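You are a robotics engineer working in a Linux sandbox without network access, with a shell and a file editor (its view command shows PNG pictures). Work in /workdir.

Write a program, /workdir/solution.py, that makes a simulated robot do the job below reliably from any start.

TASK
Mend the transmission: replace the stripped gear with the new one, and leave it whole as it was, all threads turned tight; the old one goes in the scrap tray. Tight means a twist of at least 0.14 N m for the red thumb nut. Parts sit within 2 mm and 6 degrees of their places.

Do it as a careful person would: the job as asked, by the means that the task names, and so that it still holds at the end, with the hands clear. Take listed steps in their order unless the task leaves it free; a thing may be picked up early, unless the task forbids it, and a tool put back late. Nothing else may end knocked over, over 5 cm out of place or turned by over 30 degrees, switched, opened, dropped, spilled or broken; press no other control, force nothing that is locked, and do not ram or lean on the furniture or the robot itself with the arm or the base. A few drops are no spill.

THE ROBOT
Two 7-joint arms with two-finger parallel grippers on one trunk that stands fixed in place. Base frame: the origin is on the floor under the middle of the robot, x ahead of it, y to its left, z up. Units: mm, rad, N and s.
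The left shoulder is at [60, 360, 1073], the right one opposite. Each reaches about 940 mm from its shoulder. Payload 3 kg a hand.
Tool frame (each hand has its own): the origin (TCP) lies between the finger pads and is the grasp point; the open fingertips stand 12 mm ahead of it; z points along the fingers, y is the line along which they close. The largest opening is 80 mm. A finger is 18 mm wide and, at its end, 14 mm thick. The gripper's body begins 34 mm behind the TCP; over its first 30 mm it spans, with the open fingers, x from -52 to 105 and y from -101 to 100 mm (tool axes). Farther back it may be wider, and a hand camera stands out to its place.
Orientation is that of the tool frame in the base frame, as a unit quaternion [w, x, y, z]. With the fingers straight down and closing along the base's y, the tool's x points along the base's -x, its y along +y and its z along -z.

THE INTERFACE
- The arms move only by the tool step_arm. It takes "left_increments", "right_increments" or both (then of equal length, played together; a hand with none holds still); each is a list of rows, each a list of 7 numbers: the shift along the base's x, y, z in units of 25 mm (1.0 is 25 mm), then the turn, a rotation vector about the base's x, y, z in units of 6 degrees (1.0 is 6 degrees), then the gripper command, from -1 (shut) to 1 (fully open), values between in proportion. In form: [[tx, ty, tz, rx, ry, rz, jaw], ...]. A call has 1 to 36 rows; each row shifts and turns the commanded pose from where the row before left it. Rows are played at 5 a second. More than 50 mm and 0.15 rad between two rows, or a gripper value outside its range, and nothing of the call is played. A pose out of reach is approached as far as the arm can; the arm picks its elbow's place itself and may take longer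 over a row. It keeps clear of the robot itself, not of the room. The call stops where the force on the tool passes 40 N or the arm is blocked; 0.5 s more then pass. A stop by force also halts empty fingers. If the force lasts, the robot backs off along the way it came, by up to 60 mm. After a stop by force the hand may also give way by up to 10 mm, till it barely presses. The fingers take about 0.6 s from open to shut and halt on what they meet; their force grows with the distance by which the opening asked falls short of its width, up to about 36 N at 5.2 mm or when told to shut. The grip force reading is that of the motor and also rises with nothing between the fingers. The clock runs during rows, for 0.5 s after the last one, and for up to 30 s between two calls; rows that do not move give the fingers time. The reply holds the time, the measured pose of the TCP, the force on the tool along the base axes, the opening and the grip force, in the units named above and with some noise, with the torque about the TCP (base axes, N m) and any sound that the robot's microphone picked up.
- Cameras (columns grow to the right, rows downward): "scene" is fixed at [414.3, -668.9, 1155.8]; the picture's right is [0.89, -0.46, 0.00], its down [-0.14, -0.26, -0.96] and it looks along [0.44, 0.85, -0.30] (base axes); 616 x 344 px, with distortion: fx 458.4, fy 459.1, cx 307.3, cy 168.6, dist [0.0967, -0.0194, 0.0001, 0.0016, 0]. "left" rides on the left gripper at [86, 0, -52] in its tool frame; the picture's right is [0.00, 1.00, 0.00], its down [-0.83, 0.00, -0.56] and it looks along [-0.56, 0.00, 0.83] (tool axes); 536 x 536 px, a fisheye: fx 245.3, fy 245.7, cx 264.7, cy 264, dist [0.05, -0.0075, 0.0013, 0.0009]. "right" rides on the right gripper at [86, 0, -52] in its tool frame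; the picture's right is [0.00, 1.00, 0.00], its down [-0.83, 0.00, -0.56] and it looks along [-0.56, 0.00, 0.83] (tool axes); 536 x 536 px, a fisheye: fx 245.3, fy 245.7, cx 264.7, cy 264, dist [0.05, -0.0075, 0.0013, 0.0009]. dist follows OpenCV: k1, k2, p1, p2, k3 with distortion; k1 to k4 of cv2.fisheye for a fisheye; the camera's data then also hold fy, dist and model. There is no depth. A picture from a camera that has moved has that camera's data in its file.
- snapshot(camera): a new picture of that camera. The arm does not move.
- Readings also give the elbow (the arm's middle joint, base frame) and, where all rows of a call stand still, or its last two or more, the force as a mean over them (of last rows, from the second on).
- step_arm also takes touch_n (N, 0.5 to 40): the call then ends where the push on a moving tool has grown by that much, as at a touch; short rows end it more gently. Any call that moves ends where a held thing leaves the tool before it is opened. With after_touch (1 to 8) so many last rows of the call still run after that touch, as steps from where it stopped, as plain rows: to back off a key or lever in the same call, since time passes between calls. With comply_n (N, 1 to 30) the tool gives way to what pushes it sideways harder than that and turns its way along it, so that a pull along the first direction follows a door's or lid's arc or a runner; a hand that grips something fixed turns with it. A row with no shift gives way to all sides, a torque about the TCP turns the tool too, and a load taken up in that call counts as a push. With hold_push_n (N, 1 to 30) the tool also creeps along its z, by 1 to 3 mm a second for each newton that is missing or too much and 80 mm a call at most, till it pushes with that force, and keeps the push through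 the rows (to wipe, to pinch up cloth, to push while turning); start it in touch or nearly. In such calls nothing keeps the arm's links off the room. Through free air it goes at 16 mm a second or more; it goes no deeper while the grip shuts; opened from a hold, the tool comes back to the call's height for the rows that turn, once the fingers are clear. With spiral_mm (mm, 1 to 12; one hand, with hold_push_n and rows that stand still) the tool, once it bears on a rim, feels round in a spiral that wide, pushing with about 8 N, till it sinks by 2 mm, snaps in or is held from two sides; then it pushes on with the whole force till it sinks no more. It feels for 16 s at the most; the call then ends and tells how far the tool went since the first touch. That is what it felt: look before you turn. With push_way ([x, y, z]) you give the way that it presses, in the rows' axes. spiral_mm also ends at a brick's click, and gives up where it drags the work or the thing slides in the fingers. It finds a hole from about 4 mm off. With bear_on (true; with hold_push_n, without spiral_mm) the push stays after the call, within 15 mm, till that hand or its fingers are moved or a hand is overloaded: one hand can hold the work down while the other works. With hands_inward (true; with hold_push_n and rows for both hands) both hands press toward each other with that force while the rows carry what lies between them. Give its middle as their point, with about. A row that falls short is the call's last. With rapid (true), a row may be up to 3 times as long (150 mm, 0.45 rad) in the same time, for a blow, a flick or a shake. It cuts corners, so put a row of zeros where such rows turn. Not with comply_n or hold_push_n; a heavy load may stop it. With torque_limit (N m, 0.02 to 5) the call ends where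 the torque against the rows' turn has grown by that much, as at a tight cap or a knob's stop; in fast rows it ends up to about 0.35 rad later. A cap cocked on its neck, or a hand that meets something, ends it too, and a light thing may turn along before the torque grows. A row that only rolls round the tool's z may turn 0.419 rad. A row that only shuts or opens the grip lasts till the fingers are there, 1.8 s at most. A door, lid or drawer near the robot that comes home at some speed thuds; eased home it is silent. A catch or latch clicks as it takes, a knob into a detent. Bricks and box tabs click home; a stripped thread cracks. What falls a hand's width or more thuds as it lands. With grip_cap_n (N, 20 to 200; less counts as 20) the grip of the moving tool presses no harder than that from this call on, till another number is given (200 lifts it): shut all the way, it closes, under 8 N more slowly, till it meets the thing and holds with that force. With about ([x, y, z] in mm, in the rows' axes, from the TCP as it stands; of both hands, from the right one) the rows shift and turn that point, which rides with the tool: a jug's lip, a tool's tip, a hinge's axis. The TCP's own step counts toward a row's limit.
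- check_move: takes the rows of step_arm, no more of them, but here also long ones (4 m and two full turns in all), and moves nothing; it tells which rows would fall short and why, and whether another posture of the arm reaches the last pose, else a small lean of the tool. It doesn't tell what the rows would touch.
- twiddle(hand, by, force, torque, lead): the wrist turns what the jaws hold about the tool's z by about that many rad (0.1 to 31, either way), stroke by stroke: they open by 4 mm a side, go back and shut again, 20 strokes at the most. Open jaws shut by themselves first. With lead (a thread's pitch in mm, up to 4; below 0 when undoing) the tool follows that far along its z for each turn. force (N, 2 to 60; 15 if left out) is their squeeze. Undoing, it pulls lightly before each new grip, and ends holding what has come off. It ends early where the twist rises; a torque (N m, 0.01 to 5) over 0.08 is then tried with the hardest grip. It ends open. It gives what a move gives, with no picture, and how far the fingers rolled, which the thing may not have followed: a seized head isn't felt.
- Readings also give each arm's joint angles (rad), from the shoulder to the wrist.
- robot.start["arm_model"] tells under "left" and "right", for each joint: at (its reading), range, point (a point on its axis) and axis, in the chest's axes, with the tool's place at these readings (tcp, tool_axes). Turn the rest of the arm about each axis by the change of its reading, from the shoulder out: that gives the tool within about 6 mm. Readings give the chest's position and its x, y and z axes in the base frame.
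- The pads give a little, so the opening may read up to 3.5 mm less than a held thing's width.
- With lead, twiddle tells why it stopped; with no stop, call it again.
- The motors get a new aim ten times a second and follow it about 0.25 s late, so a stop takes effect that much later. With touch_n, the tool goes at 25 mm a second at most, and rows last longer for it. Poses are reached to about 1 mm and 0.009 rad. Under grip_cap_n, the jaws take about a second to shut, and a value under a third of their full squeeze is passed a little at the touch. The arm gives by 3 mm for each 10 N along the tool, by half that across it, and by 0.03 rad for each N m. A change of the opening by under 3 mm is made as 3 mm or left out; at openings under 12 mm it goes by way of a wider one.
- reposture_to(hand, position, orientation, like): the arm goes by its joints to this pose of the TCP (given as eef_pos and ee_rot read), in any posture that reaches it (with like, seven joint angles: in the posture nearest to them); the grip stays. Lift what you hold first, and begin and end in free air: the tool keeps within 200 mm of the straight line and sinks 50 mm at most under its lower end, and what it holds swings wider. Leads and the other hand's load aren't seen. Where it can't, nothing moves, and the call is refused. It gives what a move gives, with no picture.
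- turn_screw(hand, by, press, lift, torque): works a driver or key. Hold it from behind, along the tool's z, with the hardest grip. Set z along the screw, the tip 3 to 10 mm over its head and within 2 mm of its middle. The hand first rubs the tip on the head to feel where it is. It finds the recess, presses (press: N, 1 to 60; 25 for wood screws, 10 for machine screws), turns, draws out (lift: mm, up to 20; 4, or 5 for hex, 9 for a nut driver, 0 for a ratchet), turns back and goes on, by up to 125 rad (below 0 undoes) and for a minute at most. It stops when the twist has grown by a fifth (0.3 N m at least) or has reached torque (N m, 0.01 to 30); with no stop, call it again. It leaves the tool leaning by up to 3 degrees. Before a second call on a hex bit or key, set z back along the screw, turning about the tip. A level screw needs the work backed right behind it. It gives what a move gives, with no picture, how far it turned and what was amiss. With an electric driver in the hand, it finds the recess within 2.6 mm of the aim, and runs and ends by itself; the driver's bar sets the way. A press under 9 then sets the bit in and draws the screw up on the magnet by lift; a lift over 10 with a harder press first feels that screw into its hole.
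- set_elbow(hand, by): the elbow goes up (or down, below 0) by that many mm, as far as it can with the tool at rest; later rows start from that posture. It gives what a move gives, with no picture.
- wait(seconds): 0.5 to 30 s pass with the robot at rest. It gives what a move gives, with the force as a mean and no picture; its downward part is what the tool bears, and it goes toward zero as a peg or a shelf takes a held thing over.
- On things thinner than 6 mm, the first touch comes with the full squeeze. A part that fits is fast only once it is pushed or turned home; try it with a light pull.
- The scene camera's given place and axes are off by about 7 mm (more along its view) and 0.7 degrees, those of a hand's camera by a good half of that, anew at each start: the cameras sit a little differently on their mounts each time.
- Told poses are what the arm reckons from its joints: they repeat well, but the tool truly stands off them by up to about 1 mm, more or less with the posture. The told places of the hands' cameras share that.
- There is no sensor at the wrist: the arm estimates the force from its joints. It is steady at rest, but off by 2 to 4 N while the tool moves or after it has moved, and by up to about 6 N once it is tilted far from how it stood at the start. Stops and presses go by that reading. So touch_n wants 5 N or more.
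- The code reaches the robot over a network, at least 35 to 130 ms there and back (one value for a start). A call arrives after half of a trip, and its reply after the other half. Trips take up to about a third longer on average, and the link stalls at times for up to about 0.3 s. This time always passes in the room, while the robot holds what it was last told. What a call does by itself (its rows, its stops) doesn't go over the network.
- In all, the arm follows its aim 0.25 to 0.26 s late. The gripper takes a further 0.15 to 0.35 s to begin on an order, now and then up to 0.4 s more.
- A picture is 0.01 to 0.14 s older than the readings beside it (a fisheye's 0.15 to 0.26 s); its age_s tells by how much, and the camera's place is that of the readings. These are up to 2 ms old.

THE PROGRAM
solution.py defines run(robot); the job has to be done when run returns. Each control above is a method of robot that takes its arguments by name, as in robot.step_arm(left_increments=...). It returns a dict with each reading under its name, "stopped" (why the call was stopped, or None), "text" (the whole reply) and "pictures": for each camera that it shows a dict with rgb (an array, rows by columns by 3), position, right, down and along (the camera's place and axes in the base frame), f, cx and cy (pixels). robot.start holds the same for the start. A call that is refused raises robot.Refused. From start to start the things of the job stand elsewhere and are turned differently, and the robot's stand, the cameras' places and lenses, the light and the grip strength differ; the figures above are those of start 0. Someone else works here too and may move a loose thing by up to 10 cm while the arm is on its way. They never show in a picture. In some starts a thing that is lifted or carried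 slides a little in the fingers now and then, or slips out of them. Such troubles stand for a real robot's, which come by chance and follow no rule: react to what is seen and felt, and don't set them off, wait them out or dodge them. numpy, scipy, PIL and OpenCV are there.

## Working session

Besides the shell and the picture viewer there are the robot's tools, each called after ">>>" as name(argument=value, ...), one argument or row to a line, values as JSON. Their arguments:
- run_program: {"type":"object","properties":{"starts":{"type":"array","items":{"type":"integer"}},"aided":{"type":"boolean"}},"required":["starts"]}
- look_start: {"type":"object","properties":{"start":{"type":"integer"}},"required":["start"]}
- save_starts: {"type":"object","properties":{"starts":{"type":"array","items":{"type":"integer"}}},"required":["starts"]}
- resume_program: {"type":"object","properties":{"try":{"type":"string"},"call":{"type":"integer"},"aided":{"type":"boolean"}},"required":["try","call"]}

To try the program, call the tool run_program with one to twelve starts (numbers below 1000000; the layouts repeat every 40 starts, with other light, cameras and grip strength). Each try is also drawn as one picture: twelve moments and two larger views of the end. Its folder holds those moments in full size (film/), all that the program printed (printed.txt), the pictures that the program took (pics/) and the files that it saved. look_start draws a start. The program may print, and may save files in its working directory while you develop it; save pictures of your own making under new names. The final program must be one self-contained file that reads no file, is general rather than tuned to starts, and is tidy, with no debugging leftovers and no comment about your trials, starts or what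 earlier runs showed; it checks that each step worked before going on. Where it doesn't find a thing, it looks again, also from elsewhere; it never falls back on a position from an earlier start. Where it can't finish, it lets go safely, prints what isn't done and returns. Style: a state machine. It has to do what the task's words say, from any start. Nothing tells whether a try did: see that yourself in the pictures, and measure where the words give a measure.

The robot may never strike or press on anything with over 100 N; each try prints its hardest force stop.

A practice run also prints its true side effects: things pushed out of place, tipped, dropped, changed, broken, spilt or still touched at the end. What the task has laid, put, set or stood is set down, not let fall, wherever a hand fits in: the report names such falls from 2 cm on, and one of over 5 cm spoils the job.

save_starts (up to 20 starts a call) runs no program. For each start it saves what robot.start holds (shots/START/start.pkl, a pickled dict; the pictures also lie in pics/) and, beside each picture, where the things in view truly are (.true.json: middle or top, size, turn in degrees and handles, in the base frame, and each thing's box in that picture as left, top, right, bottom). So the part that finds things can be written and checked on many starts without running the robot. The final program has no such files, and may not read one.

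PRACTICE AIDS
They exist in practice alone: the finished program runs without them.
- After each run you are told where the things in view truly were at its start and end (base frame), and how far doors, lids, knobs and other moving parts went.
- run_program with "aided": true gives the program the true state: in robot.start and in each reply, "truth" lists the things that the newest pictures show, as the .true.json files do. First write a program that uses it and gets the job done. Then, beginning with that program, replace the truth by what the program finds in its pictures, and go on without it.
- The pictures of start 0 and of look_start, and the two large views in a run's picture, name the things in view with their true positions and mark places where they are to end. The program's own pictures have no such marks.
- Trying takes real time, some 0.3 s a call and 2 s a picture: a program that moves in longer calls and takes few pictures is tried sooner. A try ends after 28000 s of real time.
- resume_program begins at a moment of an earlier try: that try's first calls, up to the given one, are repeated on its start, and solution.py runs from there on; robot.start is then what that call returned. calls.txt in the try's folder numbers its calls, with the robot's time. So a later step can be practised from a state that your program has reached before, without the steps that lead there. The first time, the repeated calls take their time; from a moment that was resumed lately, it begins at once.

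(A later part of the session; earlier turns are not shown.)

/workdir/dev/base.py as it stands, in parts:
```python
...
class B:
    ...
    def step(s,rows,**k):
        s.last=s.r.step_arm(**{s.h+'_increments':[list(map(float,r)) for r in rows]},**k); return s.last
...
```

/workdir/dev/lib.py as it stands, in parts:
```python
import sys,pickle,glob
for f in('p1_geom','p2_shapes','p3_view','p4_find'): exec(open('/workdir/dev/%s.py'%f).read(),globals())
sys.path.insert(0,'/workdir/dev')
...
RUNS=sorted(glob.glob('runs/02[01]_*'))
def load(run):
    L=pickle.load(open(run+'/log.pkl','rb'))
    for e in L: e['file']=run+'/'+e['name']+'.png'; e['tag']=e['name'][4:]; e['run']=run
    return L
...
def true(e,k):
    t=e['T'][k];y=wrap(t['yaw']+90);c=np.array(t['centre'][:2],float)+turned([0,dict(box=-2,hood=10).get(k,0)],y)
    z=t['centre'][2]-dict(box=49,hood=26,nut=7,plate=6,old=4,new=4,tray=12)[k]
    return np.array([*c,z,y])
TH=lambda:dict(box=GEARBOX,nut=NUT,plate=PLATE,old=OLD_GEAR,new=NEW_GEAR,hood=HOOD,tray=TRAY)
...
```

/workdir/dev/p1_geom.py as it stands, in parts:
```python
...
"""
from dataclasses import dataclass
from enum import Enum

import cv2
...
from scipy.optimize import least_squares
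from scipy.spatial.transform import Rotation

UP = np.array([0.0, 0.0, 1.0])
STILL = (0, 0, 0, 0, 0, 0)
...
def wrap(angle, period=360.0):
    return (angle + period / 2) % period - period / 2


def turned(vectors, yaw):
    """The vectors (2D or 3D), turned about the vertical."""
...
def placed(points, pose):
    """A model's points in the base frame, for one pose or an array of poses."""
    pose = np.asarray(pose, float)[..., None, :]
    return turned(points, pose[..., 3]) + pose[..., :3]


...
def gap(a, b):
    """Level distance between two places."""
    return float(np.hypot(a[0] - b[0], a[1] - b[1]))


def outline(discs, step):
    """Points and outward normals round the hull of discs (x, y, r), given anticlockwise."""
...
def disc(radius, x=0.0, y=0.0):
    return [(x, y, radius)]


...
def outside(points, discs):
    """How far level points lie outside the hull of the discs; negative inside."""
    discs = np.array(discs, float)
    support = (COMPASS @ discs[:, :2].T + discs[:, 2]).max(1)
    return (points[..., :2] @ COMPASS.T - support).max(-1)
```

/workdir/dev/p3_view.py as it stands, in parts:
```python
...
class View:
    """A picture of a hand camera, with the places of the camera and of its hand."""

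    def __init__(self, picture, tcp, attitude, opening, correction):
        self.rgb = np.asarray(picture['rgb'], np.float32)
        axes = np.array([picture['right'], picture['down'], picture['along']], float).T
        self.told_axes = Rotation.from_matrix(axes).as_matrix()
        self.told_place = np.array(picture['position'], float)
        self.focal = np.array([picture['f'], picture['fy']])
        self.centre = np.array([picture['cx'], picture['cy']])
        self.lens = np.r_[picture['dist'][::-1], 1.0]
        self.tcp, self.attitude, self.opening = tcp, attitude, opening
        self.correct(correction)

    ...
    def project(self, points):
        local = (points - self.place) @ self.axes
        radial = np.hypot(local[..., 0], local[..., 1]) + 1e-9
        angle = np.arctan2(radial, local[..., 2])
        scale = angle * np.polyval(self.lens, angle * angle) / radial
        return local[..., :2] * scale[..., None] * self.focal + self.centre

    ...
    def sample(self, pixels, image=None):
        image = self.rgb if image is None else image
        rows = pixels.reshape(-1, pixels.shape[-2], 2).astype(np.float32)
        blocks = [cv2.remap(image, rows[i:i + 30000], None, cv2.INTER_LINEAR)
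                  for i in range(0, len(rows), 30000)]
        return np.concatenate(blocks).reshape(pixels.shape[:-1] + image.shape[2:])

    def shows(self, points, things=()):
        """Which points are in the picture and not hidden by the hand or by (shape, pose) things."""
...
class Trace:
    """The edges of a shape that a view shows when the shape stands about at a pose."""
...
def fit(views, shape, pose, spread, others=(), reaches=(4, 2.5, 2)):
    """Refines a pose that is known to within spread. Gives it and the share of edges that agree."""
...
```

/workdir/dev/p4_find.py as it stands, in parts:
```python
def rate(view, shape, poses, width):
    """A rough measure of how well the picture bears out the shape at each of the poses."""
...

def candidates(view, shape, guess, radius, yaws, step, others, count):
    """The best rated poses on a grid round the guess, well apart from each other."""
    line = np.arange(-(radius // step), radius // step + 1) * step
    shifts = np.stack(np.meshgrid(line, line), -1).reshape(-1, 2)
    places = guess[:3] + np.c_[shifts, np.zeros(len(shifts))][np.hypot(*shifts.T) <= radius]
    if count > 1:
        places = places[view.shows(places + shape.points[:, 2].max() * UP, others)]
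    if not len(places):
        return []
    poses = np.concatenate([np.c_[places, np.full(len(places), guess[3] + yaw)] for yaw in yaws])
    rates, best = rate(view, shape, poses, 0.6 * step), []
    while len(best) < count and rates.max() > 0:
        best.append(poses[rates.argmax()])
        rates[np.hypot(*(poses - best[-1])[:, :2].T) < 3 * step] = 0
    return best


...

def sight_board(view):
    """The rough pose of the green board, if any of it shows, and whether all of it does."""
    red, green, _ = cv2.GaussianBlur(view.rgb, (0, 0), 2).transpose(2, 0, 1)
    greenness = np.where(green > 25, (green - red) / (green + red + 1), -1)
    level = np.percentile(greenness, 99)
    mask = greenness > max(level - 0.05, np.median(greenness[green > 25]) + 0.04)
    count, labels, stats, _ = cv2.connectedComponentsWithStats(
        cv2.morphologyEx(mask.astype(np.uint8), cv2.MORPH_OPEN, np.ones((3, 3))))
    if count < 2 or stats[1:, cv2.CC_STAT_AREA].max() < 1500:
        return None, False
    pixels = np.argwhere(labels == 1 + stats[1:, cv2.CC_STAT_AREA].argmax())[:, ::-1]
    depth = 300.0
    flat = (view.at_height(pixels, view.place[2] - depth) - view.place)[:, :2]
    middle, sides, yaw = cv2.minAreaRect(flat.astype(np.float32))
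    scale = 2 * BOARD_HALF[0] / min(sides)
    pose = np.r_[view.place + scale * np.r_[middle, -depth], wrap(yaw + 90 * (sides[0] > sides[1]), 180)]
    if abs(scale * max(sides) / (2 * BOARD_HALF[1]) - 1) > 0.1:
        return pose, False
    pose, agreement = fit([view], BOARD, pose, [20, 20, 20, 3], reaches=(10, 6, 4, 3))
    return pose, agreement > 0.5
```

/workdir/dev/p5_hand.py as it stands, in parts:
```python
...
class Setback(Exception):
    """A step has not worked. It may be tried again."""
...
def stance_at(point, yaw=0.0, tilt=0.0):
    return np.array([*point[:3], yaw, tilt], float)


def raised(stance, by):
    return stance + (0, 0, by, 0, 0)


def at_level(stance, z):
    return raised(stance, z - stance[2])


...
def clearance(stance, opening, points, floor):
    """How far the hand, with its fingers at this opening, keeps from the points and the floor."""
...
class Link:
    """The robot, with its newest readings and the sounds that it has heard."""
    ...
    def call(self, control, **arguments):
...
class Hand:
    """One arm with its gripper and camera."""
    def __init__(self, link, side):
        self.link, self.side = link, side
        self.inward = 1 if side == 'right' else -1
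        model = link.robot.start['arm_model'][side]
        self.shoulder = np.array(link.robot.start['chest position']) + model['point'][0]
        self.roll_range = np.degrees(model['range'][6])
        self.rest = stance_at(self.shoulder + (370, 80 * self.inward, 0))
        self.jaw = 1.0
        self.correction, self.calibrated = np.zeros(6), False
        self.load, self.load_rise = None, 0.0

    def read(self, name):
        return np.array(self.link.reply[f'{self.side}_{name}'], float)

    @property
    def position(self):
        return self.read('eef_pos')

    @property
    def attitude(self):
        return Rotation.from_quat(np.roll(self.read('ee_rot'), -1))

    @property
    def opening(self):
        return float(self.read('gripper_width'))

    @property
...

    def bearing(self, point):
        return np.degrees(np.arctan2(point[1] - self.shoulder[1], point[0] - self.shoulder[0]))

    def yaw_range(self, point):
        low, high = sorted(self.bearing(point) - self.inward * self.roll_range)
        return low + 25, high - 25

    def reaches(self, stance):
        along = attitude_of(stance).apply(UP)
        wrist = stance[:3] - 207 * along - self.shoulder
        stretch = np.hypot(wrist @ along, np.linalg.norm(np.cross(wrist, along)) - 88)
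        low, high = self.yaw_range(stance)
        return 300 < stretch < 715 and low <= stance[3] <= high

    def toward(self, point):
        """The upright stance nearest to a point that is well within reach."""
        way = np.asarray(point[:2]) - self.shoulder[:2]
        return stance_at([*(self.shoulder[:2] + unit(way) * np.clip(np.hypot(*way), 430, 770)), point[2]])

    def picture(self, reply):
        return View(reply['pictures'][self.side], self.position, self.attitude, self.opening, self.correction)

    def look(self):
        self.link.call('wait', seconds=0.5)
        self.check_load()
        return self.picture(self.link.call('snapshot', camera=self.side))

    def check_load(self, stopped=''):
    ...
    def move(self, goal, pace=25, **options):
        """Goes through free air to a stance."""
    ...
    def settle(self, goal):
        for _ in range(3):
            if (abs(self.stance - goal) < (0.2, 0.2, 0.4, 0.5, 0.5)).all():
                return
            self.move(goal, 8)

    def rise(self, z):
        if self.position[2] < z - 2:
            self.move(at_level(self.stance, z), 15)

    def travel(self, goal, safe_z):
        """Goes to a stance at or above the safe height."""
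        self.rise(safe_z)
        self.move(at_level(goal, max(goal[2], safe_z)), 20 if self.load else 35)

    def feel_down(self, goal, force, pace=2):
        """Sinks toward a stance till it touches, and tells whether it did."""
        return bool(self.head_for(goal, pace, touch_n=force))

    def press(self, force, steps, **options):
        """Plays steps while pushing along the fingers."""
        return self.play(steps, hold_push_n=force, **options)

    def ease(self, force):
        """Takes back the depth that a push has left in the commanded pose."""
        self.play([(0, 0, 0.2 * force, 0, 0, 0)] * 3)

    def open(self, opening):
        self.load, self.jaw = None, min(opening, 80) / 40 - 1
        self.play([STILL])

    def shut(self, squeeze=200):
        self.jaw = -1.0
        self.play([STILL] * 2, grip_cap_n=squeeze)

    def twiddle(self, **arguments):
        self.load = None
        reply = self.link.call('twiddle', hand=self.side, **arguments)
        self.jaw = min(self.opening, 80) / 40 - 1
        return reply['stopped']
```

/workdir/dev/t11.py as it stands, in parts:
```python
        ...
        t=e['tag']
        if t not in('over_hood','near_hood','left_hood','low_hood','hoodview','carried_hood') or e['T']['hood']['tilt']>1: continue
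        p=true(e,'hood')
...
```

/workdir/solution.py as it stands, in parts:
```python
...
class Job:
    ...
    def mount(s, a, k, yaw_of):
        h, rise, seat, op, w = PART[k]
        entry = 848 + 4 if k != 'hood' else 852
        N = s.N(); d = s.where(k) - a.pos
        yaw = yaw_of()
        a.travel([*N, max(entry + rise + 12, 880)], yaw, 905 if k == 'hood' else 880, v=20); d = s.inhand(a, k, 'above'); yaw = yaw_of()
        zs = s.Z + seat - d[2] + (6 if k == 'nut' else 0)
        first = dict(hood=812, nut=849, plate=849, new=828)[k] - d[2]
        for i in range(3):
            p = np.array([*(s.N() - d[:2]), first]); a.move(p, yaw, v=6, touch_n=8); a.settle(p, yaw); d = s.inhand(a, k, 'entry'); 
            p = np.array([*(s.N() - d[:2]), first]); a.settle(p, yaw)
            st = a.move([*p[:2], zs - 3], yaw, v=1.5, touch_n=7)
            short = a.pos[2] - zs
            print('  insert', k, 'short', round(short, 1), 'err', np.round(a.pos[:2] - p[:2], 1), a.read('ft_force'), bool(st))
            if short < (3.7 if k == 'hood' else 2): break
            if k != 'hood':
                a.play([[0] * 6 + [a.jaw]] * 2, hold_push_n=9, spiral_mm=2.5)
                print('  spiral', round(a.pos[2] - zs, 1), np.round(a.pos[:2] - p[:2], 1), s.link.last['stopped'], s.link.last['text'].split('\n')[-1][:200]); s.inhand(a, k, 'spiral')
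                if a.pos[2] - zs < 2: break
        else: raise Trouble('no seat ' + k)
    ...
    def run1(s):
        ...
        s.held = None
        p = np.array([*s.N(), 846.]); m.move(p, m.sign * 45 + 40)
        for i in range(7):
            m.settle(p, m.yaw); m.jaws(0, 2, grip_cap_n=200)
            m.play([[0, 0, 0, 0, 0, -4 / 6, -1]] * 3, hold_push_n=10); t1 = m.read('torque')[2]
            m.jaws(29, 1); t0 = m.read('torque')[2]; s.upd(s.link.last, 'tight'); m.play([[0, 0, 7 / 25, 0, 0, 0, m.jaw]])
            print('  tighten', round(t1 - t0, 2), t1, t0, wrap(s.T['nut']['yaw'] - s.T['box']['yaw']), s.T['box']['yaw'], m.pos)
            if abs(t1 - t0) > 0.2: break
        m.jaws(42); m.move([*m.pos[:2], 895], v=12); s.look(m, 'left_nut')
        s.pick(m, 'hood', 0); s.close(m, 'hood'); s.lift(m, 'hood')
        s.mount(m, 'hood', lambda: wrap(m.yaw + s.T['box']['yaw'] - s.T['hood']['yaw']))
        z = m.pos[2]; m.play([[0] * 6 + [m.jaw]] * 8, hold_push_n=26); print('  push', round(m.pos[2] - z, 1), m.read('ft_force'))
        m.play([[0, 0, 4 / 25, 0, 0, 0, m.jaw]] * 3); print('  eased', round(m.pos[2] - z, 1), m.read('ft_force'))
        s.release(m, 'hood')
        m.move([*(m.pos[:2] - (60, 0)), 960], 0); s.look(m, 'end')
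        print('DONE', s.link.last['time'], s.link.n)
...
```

```bash
cd /workdir && python3 - <<'E'
s=open('dev/p4_find.py').read()
a=s.index('def candidates');b=s.index('def sight_board')
s=s[:a]+'''def candidates(view, shape, guess, radius, swing, step, count, others=None):
    """The best rated poses on a grid round the guess, well apart from each other."""
    line = np.arange(-(radius // step), radius // step + 1) * step
    shifts = np.stack(np.meshgrid(line, line, 0), -1).reshape(-1, 3)
    places = guess[:3] + shifts[np.linalg.norm(shifts, axis=1) <= radius]
    if others is not None:
        places = places[view.shows(places + shape.height * UP, others)]
    turn = min(3 * step, 12)
    turns = min(swing, shape.period / 2) // turn
    poses = np.concatenate([np.c_[places, np.full(len(places), guess[3] + k * turn)]
                            for k in np.arange(-turns, turns + 1)])
    if not len(poses):
        return []
    rates, best = rate(view, shape, poses, 0.6 * step), []
    while len(best) < count and rates.max() > 0:
        best.append(poses[rates.argmax()])
        near = np.hypot(*(poses - best[-1])[:, :2].T) < 3 * step
        rates[near & (abs(poses[:, 3] - best[-1][3]) <= (turn / 2 if others is None else 360))] = 0
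    return best


def find(view, shape, guess, radius, swing, others=(), slack=0.3):
    """Fits of the shape within radius, swing and slack (in height) of the guess, the best first."""
    guess, grain = np.array(guess, float), shape.grain
    if radius <= 2 * grain:
        starts = [guess, *candidates(view, shape, guess, radius, swing, grain / 2, 4 if shape.period else 1)]
    else:
        rough = candidates(view, shape, guess, radius, swing, grain, 3 + radius // 40, others)
        starts = [start for pose in rough
                  for start in candidates(view, shape, pose, 2 * grain, min(swing, 30), grain / 2, 1)]
    spread = [3, 3, slack, 5 if shape.period else 0.01]
    return sorted((fit([view], shape, start, spread, others) for start in starts), key=lambda f: -f[1])


def is_brass(view, gear):
    face = outline(disc(16), 4)[0]
    pixels = view.project(gear[:3] + np.c_[face, np.full(len(face), GEAR_SHAPE.height)])
    red, _, blue = np.median(view.sample(pixels), 0)
    return red - blue > 0.22 * (red + blue)


'''+s[b:]
open('dev/p4_find.py','w').write(s)
E
cat > dev/p6_bench.py <<'E'
# ---------------------------------------------------------------------- bench

class Bench:
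    """What is known of the things on the repair board."""

    def __init__(self, board):
        self.board = board
        self.places = {}   # the poses of the things that stand or lie by themselves
        self.mounted = {part: part.seat for part in (OLD_GEAR, PLATE, NUT, HOOD)}

    @property
    def level(self):
        return self.board[2]

    def pose(self, thing):
        if thing in self.mounted:
            return self.places[GEARBOX] + (0, 0, self.mounted[thing], 0)
        return self.places[thing]

    def shape(self, thing):
        """A thing's shape; that of the transmission takes in the mounted parts."""
        shape = copy(thing.shape)
        for part, height in self.mounted.items() if thing is GEARBOX else ():
            shape.opaque = shape.opaque + [(discs, low + height, high + height)
                                           for discs, low, high in part.shape.opaque]
            shape.skin = np.r_[shape.skin, part.shape.skin + height * UP]
            shape.height = max(shape.height, height + part.shape.height)
        return shape

    def others(self, thing):
        return [(self.shape(other), pose) for other, pose in self.places.items() if other is not thing]

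    def obstacles(self, but=None):
        return np.concatenate([placed(shape.skin, pose) for shape, pose in self.others(but)])

    def off_board(self, points):
        return outside(turned(points[..., :2] - self.board[:2], -self.board[3]), MAT)

    def in_tray(self, point):
        tray = self.places.get(TRAY)
        return tray is not None and abs(turned(point[:2] - tray[:2], -tray[3])).max() < 45

    def support(self, thing, pose):
        """The height of what a thing lies on at a place."""
        if thing is NEW_GEAR and PEG not in self.places and pose[2] > self.level + PEG_LEDGE / 2:
            self.places[PEG] = np.r_[pose[:2], self.level, 0]
        if thing is NEW_GEAR and PEG in self.places and gap(pose, self.places[PEG]) < 12:
            return self.level + PEG_LEDGE
        if isinstance(thing, Part) and self.in_tray(pose):
            return self.level + TRAY_FLOOR
        return self.level - 4 * (self.off_board(pose) > 0)

    def believes(self, view, thing, pose, agreement, others):
        if agreement * Trace(view, self.shape(thing), pose, others).share ** 0.5 < 0.55:
            return False
        return thing not in (OLD_GEAR, NEW_GEAR) or is_brass(view, pose) == (thing is OLD_GEAR)

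    def search(self, view, thing, guess, radius, swing):
        """Notes the pose of a thing that shows near the guess, and tells whether it does."""
        shape, others = self.shape(thing), self.others(thing) + view.held
        wide = radius > 2 * shape.grain
        for pose, agreement in find(view, shape, guess, radius, swing, others, 4 if wide else 0.3):
            if self.off_board(pose) > 120 or not self.believes(view, thing, pose, agreement, others):
                continue
            if wide:
                sight = pose[:3] + shape.height / 2 * UP - view.place
                pose[:3] += sight * (self.support(thing, pose) - pose[2]) / sight[2]
                if self.search(view, thing, pose, 2 * shape.grain, 30):
                    return True
            else:
                self.places[thing] = np.r_[pose[:2], guess[2], wrap(pose[3])]
                return True
        return False

    def height_on_shaft(self, view, part):
        """How high over the board a part sits on the shaft, or None if it is not seen there."""
        base = self.places[GEARBOX]
        poses = base + np.outer(part.seat + np.arange(-1, 14), (0, 0, 1, 0))
        start = poses[rate(view, part.shape, poses, 0.8).argmax()]
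        pose, agreement = fit([view], part.shape, start, [0.1, 0.1, 3, 5 if part.shape.period else 0.01])
        return pose[2] - self.level if agreement > 0.45 else None

    def update(self, view, thing, radius=130):
        """Finds a thing again: where it was, or round there, or fallen back on the shaft."""
        if thing in self.mounted:
            thing = GEARBOX
        last = self.places[thing]
        if (self.search(view, thing, last, 2 * thing.shape.grain, 30 if isinstance(thing, Part) else 0)
                or self.search(view, thing, last, radius, 180 if radius > 130 else 40)):
            return True
        height = self.height_on_shaft(view, thing) if isinstance(thing, Part) else None
        if height is not None:
            self.mounted[thing] = height
            del self.places[thing]
        return height is not None

    def review(self, view):
        """Looks for the things that should show well but are no longer where they were."""
        for thing, pose in list(self.places.items()):
            shape, others = self.shape(thing), self.others(thing) + view.held
            if thing is PEG or gap(pose, view.place) > 220 or Trace(view, shape, pose, others).share < 0.5:
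                continue
            if fit([view], shape, pose, [3, 3, 1, 3], others)[1] < 0.45:
                self.search(view, thing, pose, 130, 40)

    def free_spots(self, wish, radius):
        """Places on the board with this much room round them, the nearest to the wish first."""
        line = np.arange(-300, 301, 12)
        spots = wish[:2] + np.stack(np.meshgrid(line, line), -1).reshape(-1, 2)
        spots = spots[self.off_board(spots) < -35]
        spots = spots[KDTree(self.obstacles()[:, :2]).query(spots)[0] > radius]
        spots = [np.r_[spot, self.level] for spot in spots if not self.in_tray(spot)]
        return sorted(spots, key=lambda spot: gap(spot, wish))


E
cat > dev/p7_job.py <<'E'
# ------------------------------------------------------------------------ job

YAWS = np.arange(-210, 211, 15)
TILTS = (0, 12, -12, 20, -20, 32, -32)
THREAD_START = 92     # the nut's height over the board where its thread begins
THREAD_PITCH = 1.0
HOOD_ON_CATCH = 55.4  # the hood's height over the board before it is pressed home
TIGHT = 0.2           # N m; the task asks for 0.14, and the reading is rough
RETRIES = 4


class State(Enum):
    SURVEY = 'finding the things'
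    HOOD_OFF = 'taking off the hood'
    NUT_OFF = 'taking off the thumb nut'
    PLATE_OFF = 'taking off the pressure plate'
    GEAR_OUT = 'putting the stripped gear in the scrap tray'
    GEAR_IN = 'fitting the new gear'
    PLATE_ON = 'fitting the pressure plate'
    NUT_ON = 'screwing on the thumb nut'
    TIGHTEN = 'tightening the thumb nut'
    HOOD_ON = 'fitting the hood'
    INSPECT = 'the last check'
    DONE = 'done'


class Job:
    """The states of the repair, each of which gives the next, and the skills that they use."""

    def __init__(self, robot):
        self.link = Link(robot)
        self.hands = [Hand(self.link, side) for side in ('right', 'left')]
        self.bench = None
        self.hand = None

    # Choosing a hand and its stance

    def nearest(self, point):
        return min(self.hands, key=lambda hand: gap(hand.shoulder, point) - hand.inward)

    def serves(self, hand, goal):
        return hand is self.nearest(goal) or hand.reaches(stance_at(goal))

    def safe_z(self):
        """The height at which the hand at work, and what it holds, pass over everything."""
        return self.bench.level + 120 + max(12, self.hand.load_rise if self.hand.load else 0)

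    def best_stance(self, hand, point, part, liking=0.0, yaws=YAWS, tilts=(0,)):
        """The cost and stance of the best way to have the open fingers round a part at a point."""
        points = self.bench.obstacles(but=part)
        distances = np.hypot(*(points - point[:3])[:, :2].T)
        points = points[(distances > 21) & (distances < 190)]
        best = np.inf, None
        for tilt, yaw in product(tilts, yaws):
            stance = raised(stance_at(point, yaw, tilt), min(abs(tilt) / 7, 3))
            cost = 4 * abs(tilt) + 0.1 * abs(yaw - liking)
            if cost < best[0] and hand.reaches(stance):
                room = clearance(stance, part.width + 14, points, self.bench.level)
                cost += 3 * max(0, 14 - room)
                if room > 3 and cost < best[0]:
                    best = cost, stance
        return best

    def choose_grip(self, part, goal):
        pose, options = self.bench.pose(part), []
        for hand in self.hands:
            cost, stance = self.best_stance(hand, pose[:3] + part.rise * UP, part,
                                            liking=pose[3] if part is HOOD else 0, tilts=TILTS)
            cost += 45 * (not self.serves(hand, goal)) + 0.02 * gap(hand.shoulder, pose) + (hand is not self.hand)
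            options.append((cost, hand, stance))
        _, hand, stance = min(options, key=lambda option: option[0])
        if stance is None:
            raise Setback(f'no hand gets at the {part.name}')
        return hand, stance

    def choose_spot(self, spots, tilts):
        """The best stance in which to set the held part down on one of the spots."""
        hand, best = self.hand, (np.inf, None)
        liking = -hand.load_turn if hand.load is HOOD else 0
        for spot in spots:
            if gap(spot, spots[0]) > best[0]:
                break
            cost, stance = self.best_stance(hand, spot + hand.load_rise * UP, hand.load, liking, tilts=tilts)
            if cost + gap(spot, spots[0]) < best[0]:
                best = cost + gap(spot, spots[0]), stance
        if best[1] is None:
            raise Setback(f'there is no room to set the {hand.load.name} down')
        return best[1]

    # Looking

    def employ(self, hand):
        """Makes a hand the one at work, with the other out of its way."""
        for other in self.hands:
            if other is not hand and gap(other.position, other.rest) > 20:
                other.travel(other.rest, other.rest[2] - 100)
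        self.hand = hand

    def circle_board(self):
        """Pictures of the board from all round, by the hand at work."""
        hand, board, views = self.hand, self.bench.board, []
        low, high = hand.yaw_range(hand.toward(board))
        rounds = np.linspace(low + 15, high - 15, 4)[::hand.inward]
        shifts = [(0, 0, 250), (-40, -70, 165), (0, 0, 165), (-40, 70, 165), (0, 0, 165), (-30, 0, 165)]
        for shift, yaw in zip(shifts, [0, *rounds, 0]):
            hand.travel(stance_at(hand.toward(board[:3] + shift), yaw), board[2] + 160)
            views.append(hand.look())
        return views

    def calibrate(self, views):
        self.hand.correction, board, agreement = calibrate(views, self.bench.board)
        if agreement < 0.4:
            raise Setback(f"the {self.hand.side} camera does not make out the board's edges")
        self.hand.calibrated = True
        return board

    def use(self, hand):
        self.employ(hand)
        if not hand.calibrated:
            self.calibrate(self.circle_board())

    def locate(self, thing):
        """Finds a thing from where the hand stands, or else from elsewhere. Tells if it stayed put."""
        hand, bench, before = self.hand, self.bench, self.bench.pose(thing)
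        view = hand.look()
        bench.review(view)
        if bench.update(view, thing):
            return np.linalg.norm((bench.pose(thing) - before)[:3]) < 5
        lookouts = [(before[:2], 200, 0), (before[:2], 200, 90), (bench.board[:2], 250, 180),
                    (bench.board[:2] + (-50, 150), 220, 0), (bench.board[:2] + (-50, -150), 220, 0)]
        for place, height, turn in lookouts:
            point = hand.toward([*place, bench.level + height])
            low, high = hand.yaw_range(point)
            hand.travel(stance_at(point, np.clip(turn * hand.inward, low, high)), self.safe_z())
            if bench.update(hand.look(), thing, radius=330):
                return False
        raise Setback(f'the {thing.name} is nowhere to be seen')

    def see_load(self, view):
        """The pose of the held part."""
        hand = self.hand
        pose, agreement = find(view, hand.load.shape, hand.load_pose, 4, 36, slack=0.3)[0]
        if agreement < 0.45:
            raise Setback(f'the {hand.load.name} sits badly in the fingers')
        hand.load_turn = pose[3] - hand.stance[3]
        return pose

    # Handling

    def reach_for(self, part, goal):
        """Brings the open fingers of the best hand round a part."""
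        for _ in range(5):
            hand, stance = self.choose_grip(part, goal)
            self.use(hand)
            hand.open(part.width + 20)
            hand.travel(stance, self.safe_z())
            if not self.locate(part):
                continue
            again, checked = self.choose_grip(part, goal)
            if again is not hand or abs(checked - stance).max() > 20:
                continue
            hand.move(raised(checked, 20), 10, touch_n=12)
            if self.locate(part):
                break
        else:
            raise Setback(f'the {part.name} does not stay where it is seen')
        checked[:2] = self.bench.pose(part)[:2]
        hand.settle(raised(checked, 20))
        if hand.feel_down(checked, 8, pace=4) and hand.position[2] > checked[2] + 2.5:
            raise Setback(f'the fingers do not get round the {part.name}')
        hand.settle(checked)

    def take_hold(self, part):
        """Shuts the fingers on a part and lifts it clear."""
        hand, bench, pose = self.hand, self.bench, self.bench.pose(part)
        hand.shut(part.squeeze)
        if abs(hand.opening - part.width) > 2.5:
            raise Setback(f'the fingers have missed the {part.name}')
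        hand.load, hand.load_rise, hand.load_turn = part, hand.position[2] - pose[2], pose[3] - hand.stance[3]
        bench.mounted.pop(part, None)
        bench.places.pop(part, None)
        hand.move(raised(hand.stance, 34), 5)
        hand.rise(self.safe_z())

    def set_down(self, stance):
        """Lowers the held part till it rests, lets go and sees where it lies."""
        hand, part = self.hand, self.hand.load
        hand.move(raised(stance, 28), 12, touch_n=12)
        touched = hand.feel_down(raised(stance, -8), 5, pace=3)
        if not touched or hand.position[2] > stance[2] + 6:
            raise Setback(f'the {part.name} does not come to rest where it should')
        pose = hand.load_pose
        pose[2] = self.bench.support(part, pose)
        hand.open(part.width + 9)
        self.bench.places[part] = pose
        hand.move(raised(hand.stance, 40), 8)
        self.locate(part)
        hand.rise(self.safe_z())

    def lay_aside(self, goal):
        """Sets the held part down on the board, where the hand that serves the goal gets at it."""
        hand, bench, part = self.hand, self.bench, self.hand.load
        shaft, taker = bench.places[GEARBOX], self.nearest(goal)
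        wish = shaft[:2] + np.multiply(part.lane, (1, self.nearest(shaft).inward))
        radius = np.hypot(*part.shape.skin[:, :2].T).max() + 8
        for _ in range(3):
            spots = [spot for spot in bench.free_spots(wish, radius) if taker.reaches(stance_at(spot + (25, 0, 0)))]
            stance = self.choose_spot(spots, [round(hand.stance[4])])
            if abs(hand.stance - stance)[[0, 1, 3]].max() < 5:
                return self.set_down(stance)
            hand.travel(stance, self.safe_z())
            bench.review(hand.look())
        raise Setback(f'no place stays free for the {part.name}')

    def fetch(self, part, thing):
        """Gets a part into an upright hand that serves the thing, by way of the board if need be."""
        for _ in range(3):
            goal = self.bench.pose(thing)[:3] + (SHAFT_TOP if thing is GEARBOX else 0) * UP
            self.reach_for(part, goal)
            self.take_hold(part)
            if abs(self.hand.stance[4]) < 3 and self.serves(self.hand, goal):
                return
            self.lay_aside(goal)
        raise Setback(f'the {part.name} cannot be brought to the {thing.name}')

    def take_off(self, part):
        shaft = self.bench.places[GEARBOX]
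        self.reach_for(part, shaft)
        if part is NUT and NUT in self.bench.mounted:
            self.unscrew()
        self.take_hold(part)
        self.lay_aside(shaft)

    def unscrew(self):
        """Turns the nut off its thread."""
        for _ in range(6):
            stopped = self.hand.twiddle(by=-31, force=25, lead=-THREAD_PITCH)
            if stopped and 'come off' in stopped:
                return
        raise Setback('the thumb nut does not come off')

    def line_up(self, skew):
        """Brings the held part over the shaft and turns it to fit, but for the skew."""
        hand, bench, part = self.hand, self.bench, self.hand.load
        height = SHAFT_TOP + (7 if part is HOOD else 3)
        pose = hand.load_pose
        for attempt in range(6):
            shaft, here = bench.places[GEARBOX], hand.stance
            period = part.shape.period or 15
            fitting = here[3] + wrap(shaft[3] + skew - pose[3], period) if part.shape.period else 0
            seat = np.r_[shaft[:2], bench.level + part.seat + hand.load_rise]
            stance = self.best_stance(hand, seat, part, here[3] if attempt else 0,
                                      fitting + period * np.arange(-14, 15))[1]
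            if stance is None:
                raise Setback(f'the hand cannot hold the {part.name} over the shaft')
            stance[:2] -= turned((pose - here[:4])[:2], stance[3] - here[3])
            stance = raised(stance, height - part.seat)
            if attempt > 1 and (abs(stance - here) < (0.6, 0.6, 1, 1.5, 1)).all():
                return stance
            if attempt == 0 or abs(stance - here).max() > 6:
                hand.travel(stance, self.safe_z())
            if attempt:
                hand.move(stance, 8, touch_n=12)
                hand.settle(stance)
            self.locate(GEARBOX)
            pose = self.see_load(hand.view)
        raise Setback(f'the {part.name} does not line up with the shaft')

    def slide_on(self, stance, rest):
        """Lowers the held part along its guide, and tells whether it got down to where it rests."""
        hand, part = self.hand, self.hand.load
        base = self.bench.level + hand.load_rise
        entry = at_level(stance, base + part.entry + 3)
        if not hand.feel_down(entry, 10, pace=5):
            hand.settle(entry)
        hand.feel_down(at_level(stance, base + rest - 3), 7, pace=1.5)
        if hand.position[2] - base > rest + 1.5:
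            on_rim = hand.position[2] - base > part.entry - 2
            hand.press(10, [STILL] * (2 if on_rim else 12), **({'spiral_mm': 2.5} if on_rim else {}))
            depth = hand.position[2] - base
            hand.ease(8)
            return depth < rest + 1.5
        return True

    def mount(self, part, rest):
        """Fetches a part and puts it on the transmission, still holding it."""
        self.fetch(part, GEARBOX)
        for skew in (0, 0, 4, -4):
            stance = self.line_up(skew)
            if self.slide_on(stance, rest):
                return
            self.hand.move(at_level(self.hand.stance, stance[2]), 5)
        raise Setback(f'the {part.name} does not go on')

    def leave_mounted(self, part):
        """Lets go of a part on the transmission and sees that it sits on its seat."""
        hand, bench = self.hand, self.bench
        hand.open(part.width + 14)
        bench.mounted[part] = part.seat
        hand.move(at_level(hand.stance, self.safe_z()), 8)
        self.locate(GEARBOX)
        height = bench.height_on_shaft(hand.view, part)
        if height is not None and height > part.seat + 3:
            bench.mounted[part] = height
            raise Setback(f'the {part.name} stands {height - part.seat:.0f} mm proud of its seat')

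    # The states

    def find_board(self):
        sightings = [sight_board(hand.picture(self.link.robot.start)) for hand in self.hands]
        for hand, shift in product(self.hands, (0, 1, -1)):
            for board, whole in sightings:
                if whole:
                    return board
            glimpses = [board for board, _ in sightings if board is not None]
            place = glimpses[-1][:2] if glimpses else hand.rest[:2] + (200, 0)
            self.employ(hand)
            hand.travel(hand.toward([*(place + (0, 150 * shift)), hand.rest[2] - 30]), hand.rest[2] - 30)
            sightings = [sight_board(hand.look())]
        raise Setback('the repair board is nowhere to be seen')

    def find_things(self, views):
        bench = self.bench
        bench.places.clear()
        for thing in (GEARBOX, TRAY, NEW_GEAR):
            if not any(bench.search(view, thing, bench.board, 300, swing)
                       for swing, view in product((20, 180), views)):
                raise Setback(f'the {thing.name} is nowhere to be seen')

    def touch_board(self):
        """The board's height, felt with the fingertips."""
        hand, bench = self.hand, self.bench
        hand.open(40)
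        spots = bench.free_spots(bench.board[:2] - (115, 0), 60)
        for spot in spots:
            stance = stance_at(spot + 12 * UP)
            if hand.reaches(stance) and clearance(raised(stance, -15), 40, bench.obstacles(), -np.inf) > 12:
                hand.travel(stance, self.safe_z() + 20)
                hand.move(raised(stance, 30), 12, touch_n=12)
                touched = hand.feel_down(raised(stance, -25), 5)
                level = hand.position[2] - 12.3
                hand.rise(self.safe_z())
                if touched:
                    return level
                break
        raise Setback('the board cannot be felt')

    def survey(self):
        self.bench = bench = Bench(self.find_board())
        self.employ(self.nearest(bench.board))
        views = self.circle_board()
        bench.board = self.calibrate(views)
        self.find_things(views)
        sunk = self.touch_board() - bench.level
        bench.board[2] += sunk
        bench.board = self.calibrate(views)
        for pose in bench.places.values():
            pose[2] += sunk
        return State.HOOD_OFF

    def hood_off(self):
        self.take_off(HOOD)
        return State.NUT_OFF

    def nut_off(self):
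        self.take_off(NUT)
        return State.PLATE_OFF

    def plate_off(self):
        self.take_off(PLATE)
        return State.GEAR_OUT

    def gear_out(self):
        bench = self.bench
        self.fetch(OLD_GEAR, TRAY)
        hand = self.hand
        for _ in range(4):
            tray = bench.places[TRAY]
            spots = [placed([(x, y, TRAY_FLOOR)], tray)[0] for x, y in product((0, -8, 8, -16, 16), repeat=2)]
            stance = self.choose_spot(sorted(spots, key=lambda spot: gap(spot, tray)), TILTS[:5])
            hand.travel(stance, self.safe_z())
            if self.locate(TRAY):
                break
        else:
            raise Setback('the scrap tray does not stay where it is seen')
        stance[:2] += (bench.places[TRAY] - tray)[:2]
        self.set_down(stance)
        if not bench.in_tray(bench.pose(OLD_GEAR)):
            raise Setback('the stripped gear is not in the tray')
        return State.INSPECT if HOOD in bench.mounted else State.GEAR_IN

    def gear_in(self):
        self.mount(NEW_GEAR, NEW_GEAR.seat)
        self.leave_mounted(NEW_GEAR)
        return State.PLATE_ON

    def plate_on(self):
        self.mount(PLATE, PLATE.seat)
        self.leave_mounted(PLATE)
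        return State.NUT_ON

    def nut_on(self):
        if NUT in self.bench.mounted:
            self.reach_for(NUT, self.bench.places[GEARBOX])
        else:
            self.mount(NUT, THREAD_START)
            self.bench.mounted[NUT] = THREAD_START
        for _ in range(5):
            if self.hand.twiddle(by=31, force=20, lead=THREAD_PITCH, torque=0.1):
                break
        self.leave_mounted(NUT)
        return State.TIGHTEN

    def tighten(self):
        """Turns the nut in short strokes, pressing down so that the transmission stays put."""
        self.reach_for(NUT, self.bench.places[GEARBOX])
        hand = self.hand
        grip = hand.stance
        for _ in range(12):
            hand.shut()
            hand.press(10, [(0, 0, 0, 0, 0, -4)] * 3)
            loaded = hand.read('torque')[2]
            hand.open(NUT.width + 8)
            twist = abs(loaded - hand.read('torque')[2])
            hand.ease(11)
            if twist >= TIGHT:
                self.leave_mounted(NUT)
                return State.HOOD_ON
            hand.settle(grip)
        raise Setback('the thumb nut does not get tight')

    def hood_on(self):
        self.mount(HOOD, HOOD_ON_CATCH)
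        hand = self.hand
        before, self.link.sounds = hand.position[2], ''
        hand.press(26, [STILL] * 8)
        home = 'snap' in self.link.sounds or hand.position[2] < before - 1
        hand.ease(20)
        if not home:
            raise Setback('the hood does not snap home')
        self.leave_mounted(HOOD)
        return State.INSPECT

    def inspect(self):
        hand, bench = self.hand, self.bench
        hand.travel(hand.toward(bench.places[TRAY][:3] + (-40, 0, 170)), self.safe_z())
        self.locate(TRAY)
        self.locate(OLD_GEAR)
        return State.DONE if bench.in_tray(bench.pose(OLD_GEAR)) else State.GEAR_OUT

    # After a setback

    def recover(self):
        """Leaves the hand at work empty and clear of the things."""
        hand, bench = self.hand, self.bench
        if not hand or not bench:
            return
        if hand.load:
            try:
                hand.rise(self.safe_z())
                self.lay_aside(bench.places[GEARBOX])
            except Setback:
                self.let_go()
        hand.open(max(hand.opening + 6, 30))
        hand.rise(self.safe_z())

    def let_go(self):
        """Lowers whatever is still held till it rests, and opens."""
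        hand, part = self.hand, self.hand.load
        if part:
            self.bench.places[part] = np.r_[hand.load_pose[:2], self.bench.level, hand.load_pose[3]]
            hand.load = None
            if hand.opening > part.width - 4:
                hand.feel_down(at_level(hand.stance, self.bench.level), 6, pace=4)


def run(robot):
    job = Job(robot)
    state, setbacks = State.SURVEY, 0
    while state is not State.DONE and setbacks <= RETRIES:
        try:
            if setbacks:
                job.recover()
            state, setbacks = getattr(job, state.name.lower())(), 0
        except Setback as setback:
            print(f'While {state.value}: {setback}.')
            setbacks += 1
    try:
        job.recover()
        job.employ(None)
    except Setback as setback:
        print(f'While drawing back: {setback}.')
    if state is State.DONE:
        print('The transmission is mended, and the stripped gear is in the scrap tray.')
    else:
        left = list(State)[list(State).index(state):-1]
        print('Not done:', '; '.join(step.value for step in left) + '.')
E
python3 - <<'E'
import re
def sub(f,a,b):
    s=open('/workdir/dev/'+f).read();assert a in s,(f,a);open('/workdir/dev/'+f,'w').write(s.replace(a,b))
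sub('p1_geom.py',"from dataclasses import dataclass\nfrom enum import Enum\n","from copy import copy\nfrom dataclasses import dataclass\nfrom enum import Enum\nfrom itertools import product\n")
sub('p1_geom.py',"from scipy.spatial.transform","from scipy.spatial import KDTree\nfrom scipy.spatial.transform")
sub('p3_view.py',"opening, correction):","opening, correction, held=()):")
sub('p3_view.py',"self.opening = tcp, attitude, opening\n","self.opening, self.held = tcp, attitude, opening, list(held)\n")
sub('p5_hand.py',"        self.load, self.load_rise = None, 0.0\n","        self.load, self.load_rise, self.load_turn = None, 0.0, 0.0\n        self.view = None\n")
sub('p5_hand.py',"    def bearing(self, point):","""    @property
    def load_pose(self):
        return self.stance[:4] + (0, 0, -self.load_rise, self.load_turn)

    def bearing(self, point):""")
sub('p5_hand.py',"""        return View(reply['pictures'][self.side], self.position, self.attitude, self.opening, self.correction)
""","""        held = [(self.load.shape, self.load_pose)] if self.load else []
        return View(reply['pictures'][self.side], self.position, self.attitude, self.opening,
                    self.correction, held)
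""")
sub('p5_hand.py',"""        return self.picture(self.link.call('snapshot', camera=self.side))
""","""        self.view = self.picture(self.link.call('snapshot', camera=self.side))
        return self.view
""")
sub('lib.py',"'p4_find')","'p4_find','p5_hand','p6_bench','p7_job')")
E
cat > dev/hook.py <<'E'


# ======================================================== development logging
import pickle as _pk, time as _tm, traceback as _tb
_NAME = {'clear gear hood': 'hood', 'red thumb nut': 'nut', 'pressure plate': 'plate', 'stripped gear': 'old', 'new gear': 'new', 'scrap tray': 'tray', 'transmission': 'box'}
_KEY = {HOOD: 'hood', NUT: 'nut', PLATE: 'plate', OLD_GEAR: 'old', NEW_GEAR: 'new', TRAY: 'tray', GEARBOX: 'box', PEG: 'peg'}
_D = dict(T={}, log=[], n=0, depth=0, stack=[], job=None)
_F = open('log.txt', 'w', buffering=1)
np.set_printoptions(suppress=True, precision=1, linewidth=200)
def _say(*a):
    j = _D['job']
    print('%3d %5.0f' % (_D['n'], j.link.reply['time'] if j else 0), ' ' * _D['depth'], *a, file=_F)
def _true(k):
    t = _D['T'].get(k)
    if not t: return np.zeros(4)
    y = wrap(t['yaw'] + 90); c = np.array(t['centre'][:2], float) + turned([0, dict(box=-2, hood=10).get(k, 0)], y)
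    return np.array([*c, t['centre'][2] - dict(box=49, hood=26, nut=7, plate=6, old=4, new=4, tray=12)[k], y])
def _short(a):
    if isinstance(a, Thing): return _KEY[a]
    if isinstance(a, Hand): return a.side
    if isinstance(a, (View, list)): return '.'
    if isinstance(a, tuple): return '(' + ' '.join(_short(x) for x in a) + ')'
    if isinstance(a, float): return '%.2f' % a
    return str(a)
def _trace(cls, name, after=None, quiet=False):
    f = getattr(cls, name)
    def g(self, *a, **k):
        if cls is Job: _D['job'] = self
        if not quiet: _say('>', name, *map(_short, a))
        _D['depth'] += 1; _D['stack'].append(name)
        try:
            r = f(self, *a, **k)
            if after: after(self, r, *a, **k)
            return r
        except Setback as e:
            if not getattr(e, 'told', 0): e.told = 1; _say('!! SETBACK', e, '| hand', _D['job'].hand and _D['job'].hand.stance, '|', str(_D['job'].link.reply.get('stopped'))[:150])
            raise
        finally:
            _D['depth'] -= 1; _D['stack'].pop()
    setattr(cls, name, g)
_call = Link.call
def _logged(self, control, **k):
    r = _call(self, control, **k); _D['n'] += 1
    for t in r.get('truth') or []:
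        if t['name'] in _NAME:
            key = _NAME[t['name']]; old = _D['T'].get(key); j = _D['job']
            if old and not any(h.load and _KEY[h.load] == key for h in j.hands) and (np.linalg.norm(np.subtract(t['centre'], old['centre'])[:2]) > 2.9 or key == 'box' and abs(t['yaw'] - old['yaw']) > 1):
                _say('** TRUTH MOVED', key, np.subtract(t['centre'], old['centre']), 'yaw', old['yaw'], t['yaw'], 'tilt', t['tilt'])
            _D['T'][key] = t
    if r.get('heard'): _say('** HEARD', r['heard'])
    if control == 'twiddle' or 'hold_push_n' in k:
        h = _D['job'].hand
        _say('  ', control, {a: b for a, b in k.items() if 'incr' not in a}, h.stance, 'F', h.read('ft_force'), 'Tz', h.read('torque')[2], r.get('fingers rolled'), str(r['stopped'])[:110], 'nut', _true('nut') - _true('box'))
    if control == 'snapshot':
        h = _D['job'].hand; pic = dict(r['pictures'][h.side]); pic.pop('rgb')
        _D['log'].append(dict(name='%03d_%s' % (len(_D['log']), '.'.join(_D['stack'])), side=h.side, pic=pic, pos=h.position, quat=h.attitude.as_quat(), width=h.opening, yaw=h.stance[3], T=dict(_D['T']), seen=[t['name'] for t in r.get('truth') or []], call=_D['n'], fix=h.correction, load=h.load and _KEY[h.load], rise=h.load_rise, turn=h.load_turn, board=_D['job'].bench and _D['job'].bench.board.copy()))
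        cv2.imwrite('v%03d.png' % (len(_D['log']) - 1), r['pictures'][h.side]['rgb'][:, :, ::-1])
    return r
Link.call = _logged
def _err(k, p):
    d = p - _true(k); d[3] = wrap(d[3], dict(nut=1e-9, plate=1e-9, old=60, new=60).get(k, 360)); return d
for _n in 'survey hood_off nut_off plate_off gear_out gear_in plate_on nut_on tighten hood_on inspect recover let_go circle_board take_hold lay_aside set_down line_up leave_mounted'.split(): _trace(Job, _n)
_trace(Job, 'reach_for', lambda s, r, part, goal: _say('at', s.hand.side, s.hand.stance, 'part-tcp', (_true(_KEY[part]) - s.hand.stance[:4])[:3]))
_trace(Job, 'calibrate', lambda s, r, v: _say('cal', s.hand.side, s.hand.correction, r), True)
_trace(Job, 'touch_board', lambda s, r: _say('level', r), True)
_trace(Job, 'locate', lambda s, r, t: _say('located', _KEY[t], r, s.bench.pose(t), 'err', _err(_KEY[t], s.bench.pose(t)), 'pic', len(_D['log']) - 1), True)
_trace(Job, 'see_load', lambda s, r, v: _say('load', r - s.hand.stance[:4], 'rel err', _err(_KEY[s.hand.load], r) - _err('box', s.bench.places[GEARBOX])), True)
_trace(Job, 'slide_on', lambda s, r, st, rest: _say('slid', r, 'over rest %.1f' % (s.hand.load_pose[2] - s.bench.level - rest), 'shift', (s.hand.stance - st)[:2], 'F', s.hand.read('ft_force')))
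_trace(Bench, 'height_on_shaft', lambda s, r, v, p: _say('height', _KEY[p], _short(r)), True)
_trace(Bench, 'search', lambda s, r, v, t, g, rad, sw: (rad > 20 or not r) and _say('search', _KEY[t], rad, r, s.places.get(t)), True)
_run = run
def run(robot):
    t0 = _tm.process_time()
    try: _run(robot)
    finally:
        _pk.dump(_D['log'], open('log.pkl', 'wb')); _say('END cpu %.0f' % (_tm.process_time() - t0), {k: _true(k) - _true('box') for k in _D['T']}, _true('box'))
E
cat > dev/build.sh <<'E'
#!/bin/bash
cd /workdir/dev
python3 - "$@" <<'P'
import sys,re
parts=[open(f+'.py').read().strip('\n') for f in 'p1_geom p2_shapes p3_view p4_find p5_hand p6_bench p7_job'.split()]
s='\n\n\n'.join(parts)+'\n'
for extra in sys.argv[1:]: s+=open(extra+'.py').read()
open('/workdir/solution.py','w').write(s)
P
python3 -m py_compile /workdir/solution.py; python3 -m pyflakes /workdir/solution.py 2>/dev/null; wc -l /workdir/solution.py
E
chmod +x dev/build.sh; tail -5 dev/p1_geom.py; dev/build.sh hook
cat > dev/t17.py <<'E'
from lib import *
import time
for run in RUNS[2:]:
    L=load(run);e=L[0];b=true(e,'box');b[2]=748;B=Bench(b+[5,0,0,0]);t0=time.time()
    j=Job.__new__(Job);j.bench=B;j.find_things([view(e) for e in L[:6]])
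    print(run[9:],*[(B.places[TH()[k]]-true(L[5],k))[:3] for k in('box','tray','new')],'%.1fs'%(time.time()-t0),end=' | ')
    for tag,k in(('left_new','new'),('left_plate','plate'),('left_nut','nut'),('left_hood','hood')):
        es=[e for e in L if e['tag']==tag and gap(true(e,k),true(e,'box'))<3]
        if not es: continue
        e=es[-1];B.mounted={p:p.seat for p in(NEW_GEAR,PLATE,NUT,HOOD)[:1+['new','plate','nut','hood'].index(k)]};B.places={GEARBOX:true(e,'box')};v=view(e)
        ok=B.update(v,GEARBOX);h=B.height_on_shaft(v,TH()[k]);print(k,'' if ok else 'NOBOX',h and round(h-TH()[k].seat,1),end=' ')
    print()
E
python3 dev/t17.py
```

```text
    """How far level points lie outside the hull of the discs; negative inside."""
    discs = np.array(discs, float)
    support = (COMPASS @ discs[:, :2].T + discs[:, 2]).max(1)
    return (points[..., :2] @ COMPASS.T - support).max(-1)

1366 /workdir/solution.py
start10 [2.29 0.54 0.  ] [2.85 1.68 0.  ] [ 4.99 -4.33 -7.  ] 11.7s | new  -1.8 plate  -1.2 nut  -1.5 hood  1.0 
start11 [ 0.97 -0.84  0.  ] [1.09 0.48 0.  ] [ 4.56 -6.62 -7.  ] 10.9s | new  -0.3 plate  -0.9 nut  -1.6 hood  -0.6 
start12 [-0.23 -0.64  0.  ] [0.65 1.12 0.  ] [ 2.6  -6.85 -7.  ] 11.1s | new  -1.2 plate  -1.0 nut  -1.1 
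start13 [ 0.84 -0.53  0.  ] [-0.05  1.76  0.  ] [ 5.62 -7.29 -7.  ] 11.1s | new  -0.7 plate  -1.0 nut  -0.8 hood  0.1 
start3 [0.64 0.05 0.  ] [0.17 1.27 0.  ] [ 4.47 -5.98 -7.  ] 11.3s | new  -0.2 plate NOBOX None nut  -1.2 hood NOBOX 0.4 
start31 [2.46 0.96 0.  ] [3.05 2.55 0.  ] [ 6.86 -6.82 -7.  ] 11.0s | new  -0.8 
start4 [-0.08  1.4   0.  ] [-0.    2.14  0.  ] [ 3.11 -3.02 -7.  ] 11.1s | new  -0.3 plate  -0.2 nut  -1.2 hood  -0.2 
start5 [-0.23  1.4   0.  ] [0.1  1.81 0.  ] [ 2.64 -2.72 -7.  ] 11.2s | new  -0.3 plate  0.5 nut  -1.0 hood  -1.2 
start6 [0.6  0.66 0.  ] [-1.97  2.38  0.  ] [ 6.98 -4.51 -7.  ] 10.8s | new  -1.3 plate  -0.7 nut NOBOX -0.8 hood  0.1 
start7 [0.49 0.33 0.  ] [1.8  1.73 0.  ] [ 3.17 -5.74 -7.  ] 11.0s | new  -0.3 plate  -0.8 nut  -1.0 hood  -0.8 
start8 [ 0.29 -0.65  0.  ] [0.84 0.76 0.  ] [ 3.42 -6.88 -7.  ] 10.6s | new  -0.9 plate  0.4 nut  -0.7 hood  -1.0 
start9 [1.26 0.04 0.  ] [0.9  1.36 0.  ] [ 4.27 -6.35 -7.  ] 10.6s | new  -0.6 plate  -0.5 nut  -1.2 hood  -1.0 
```

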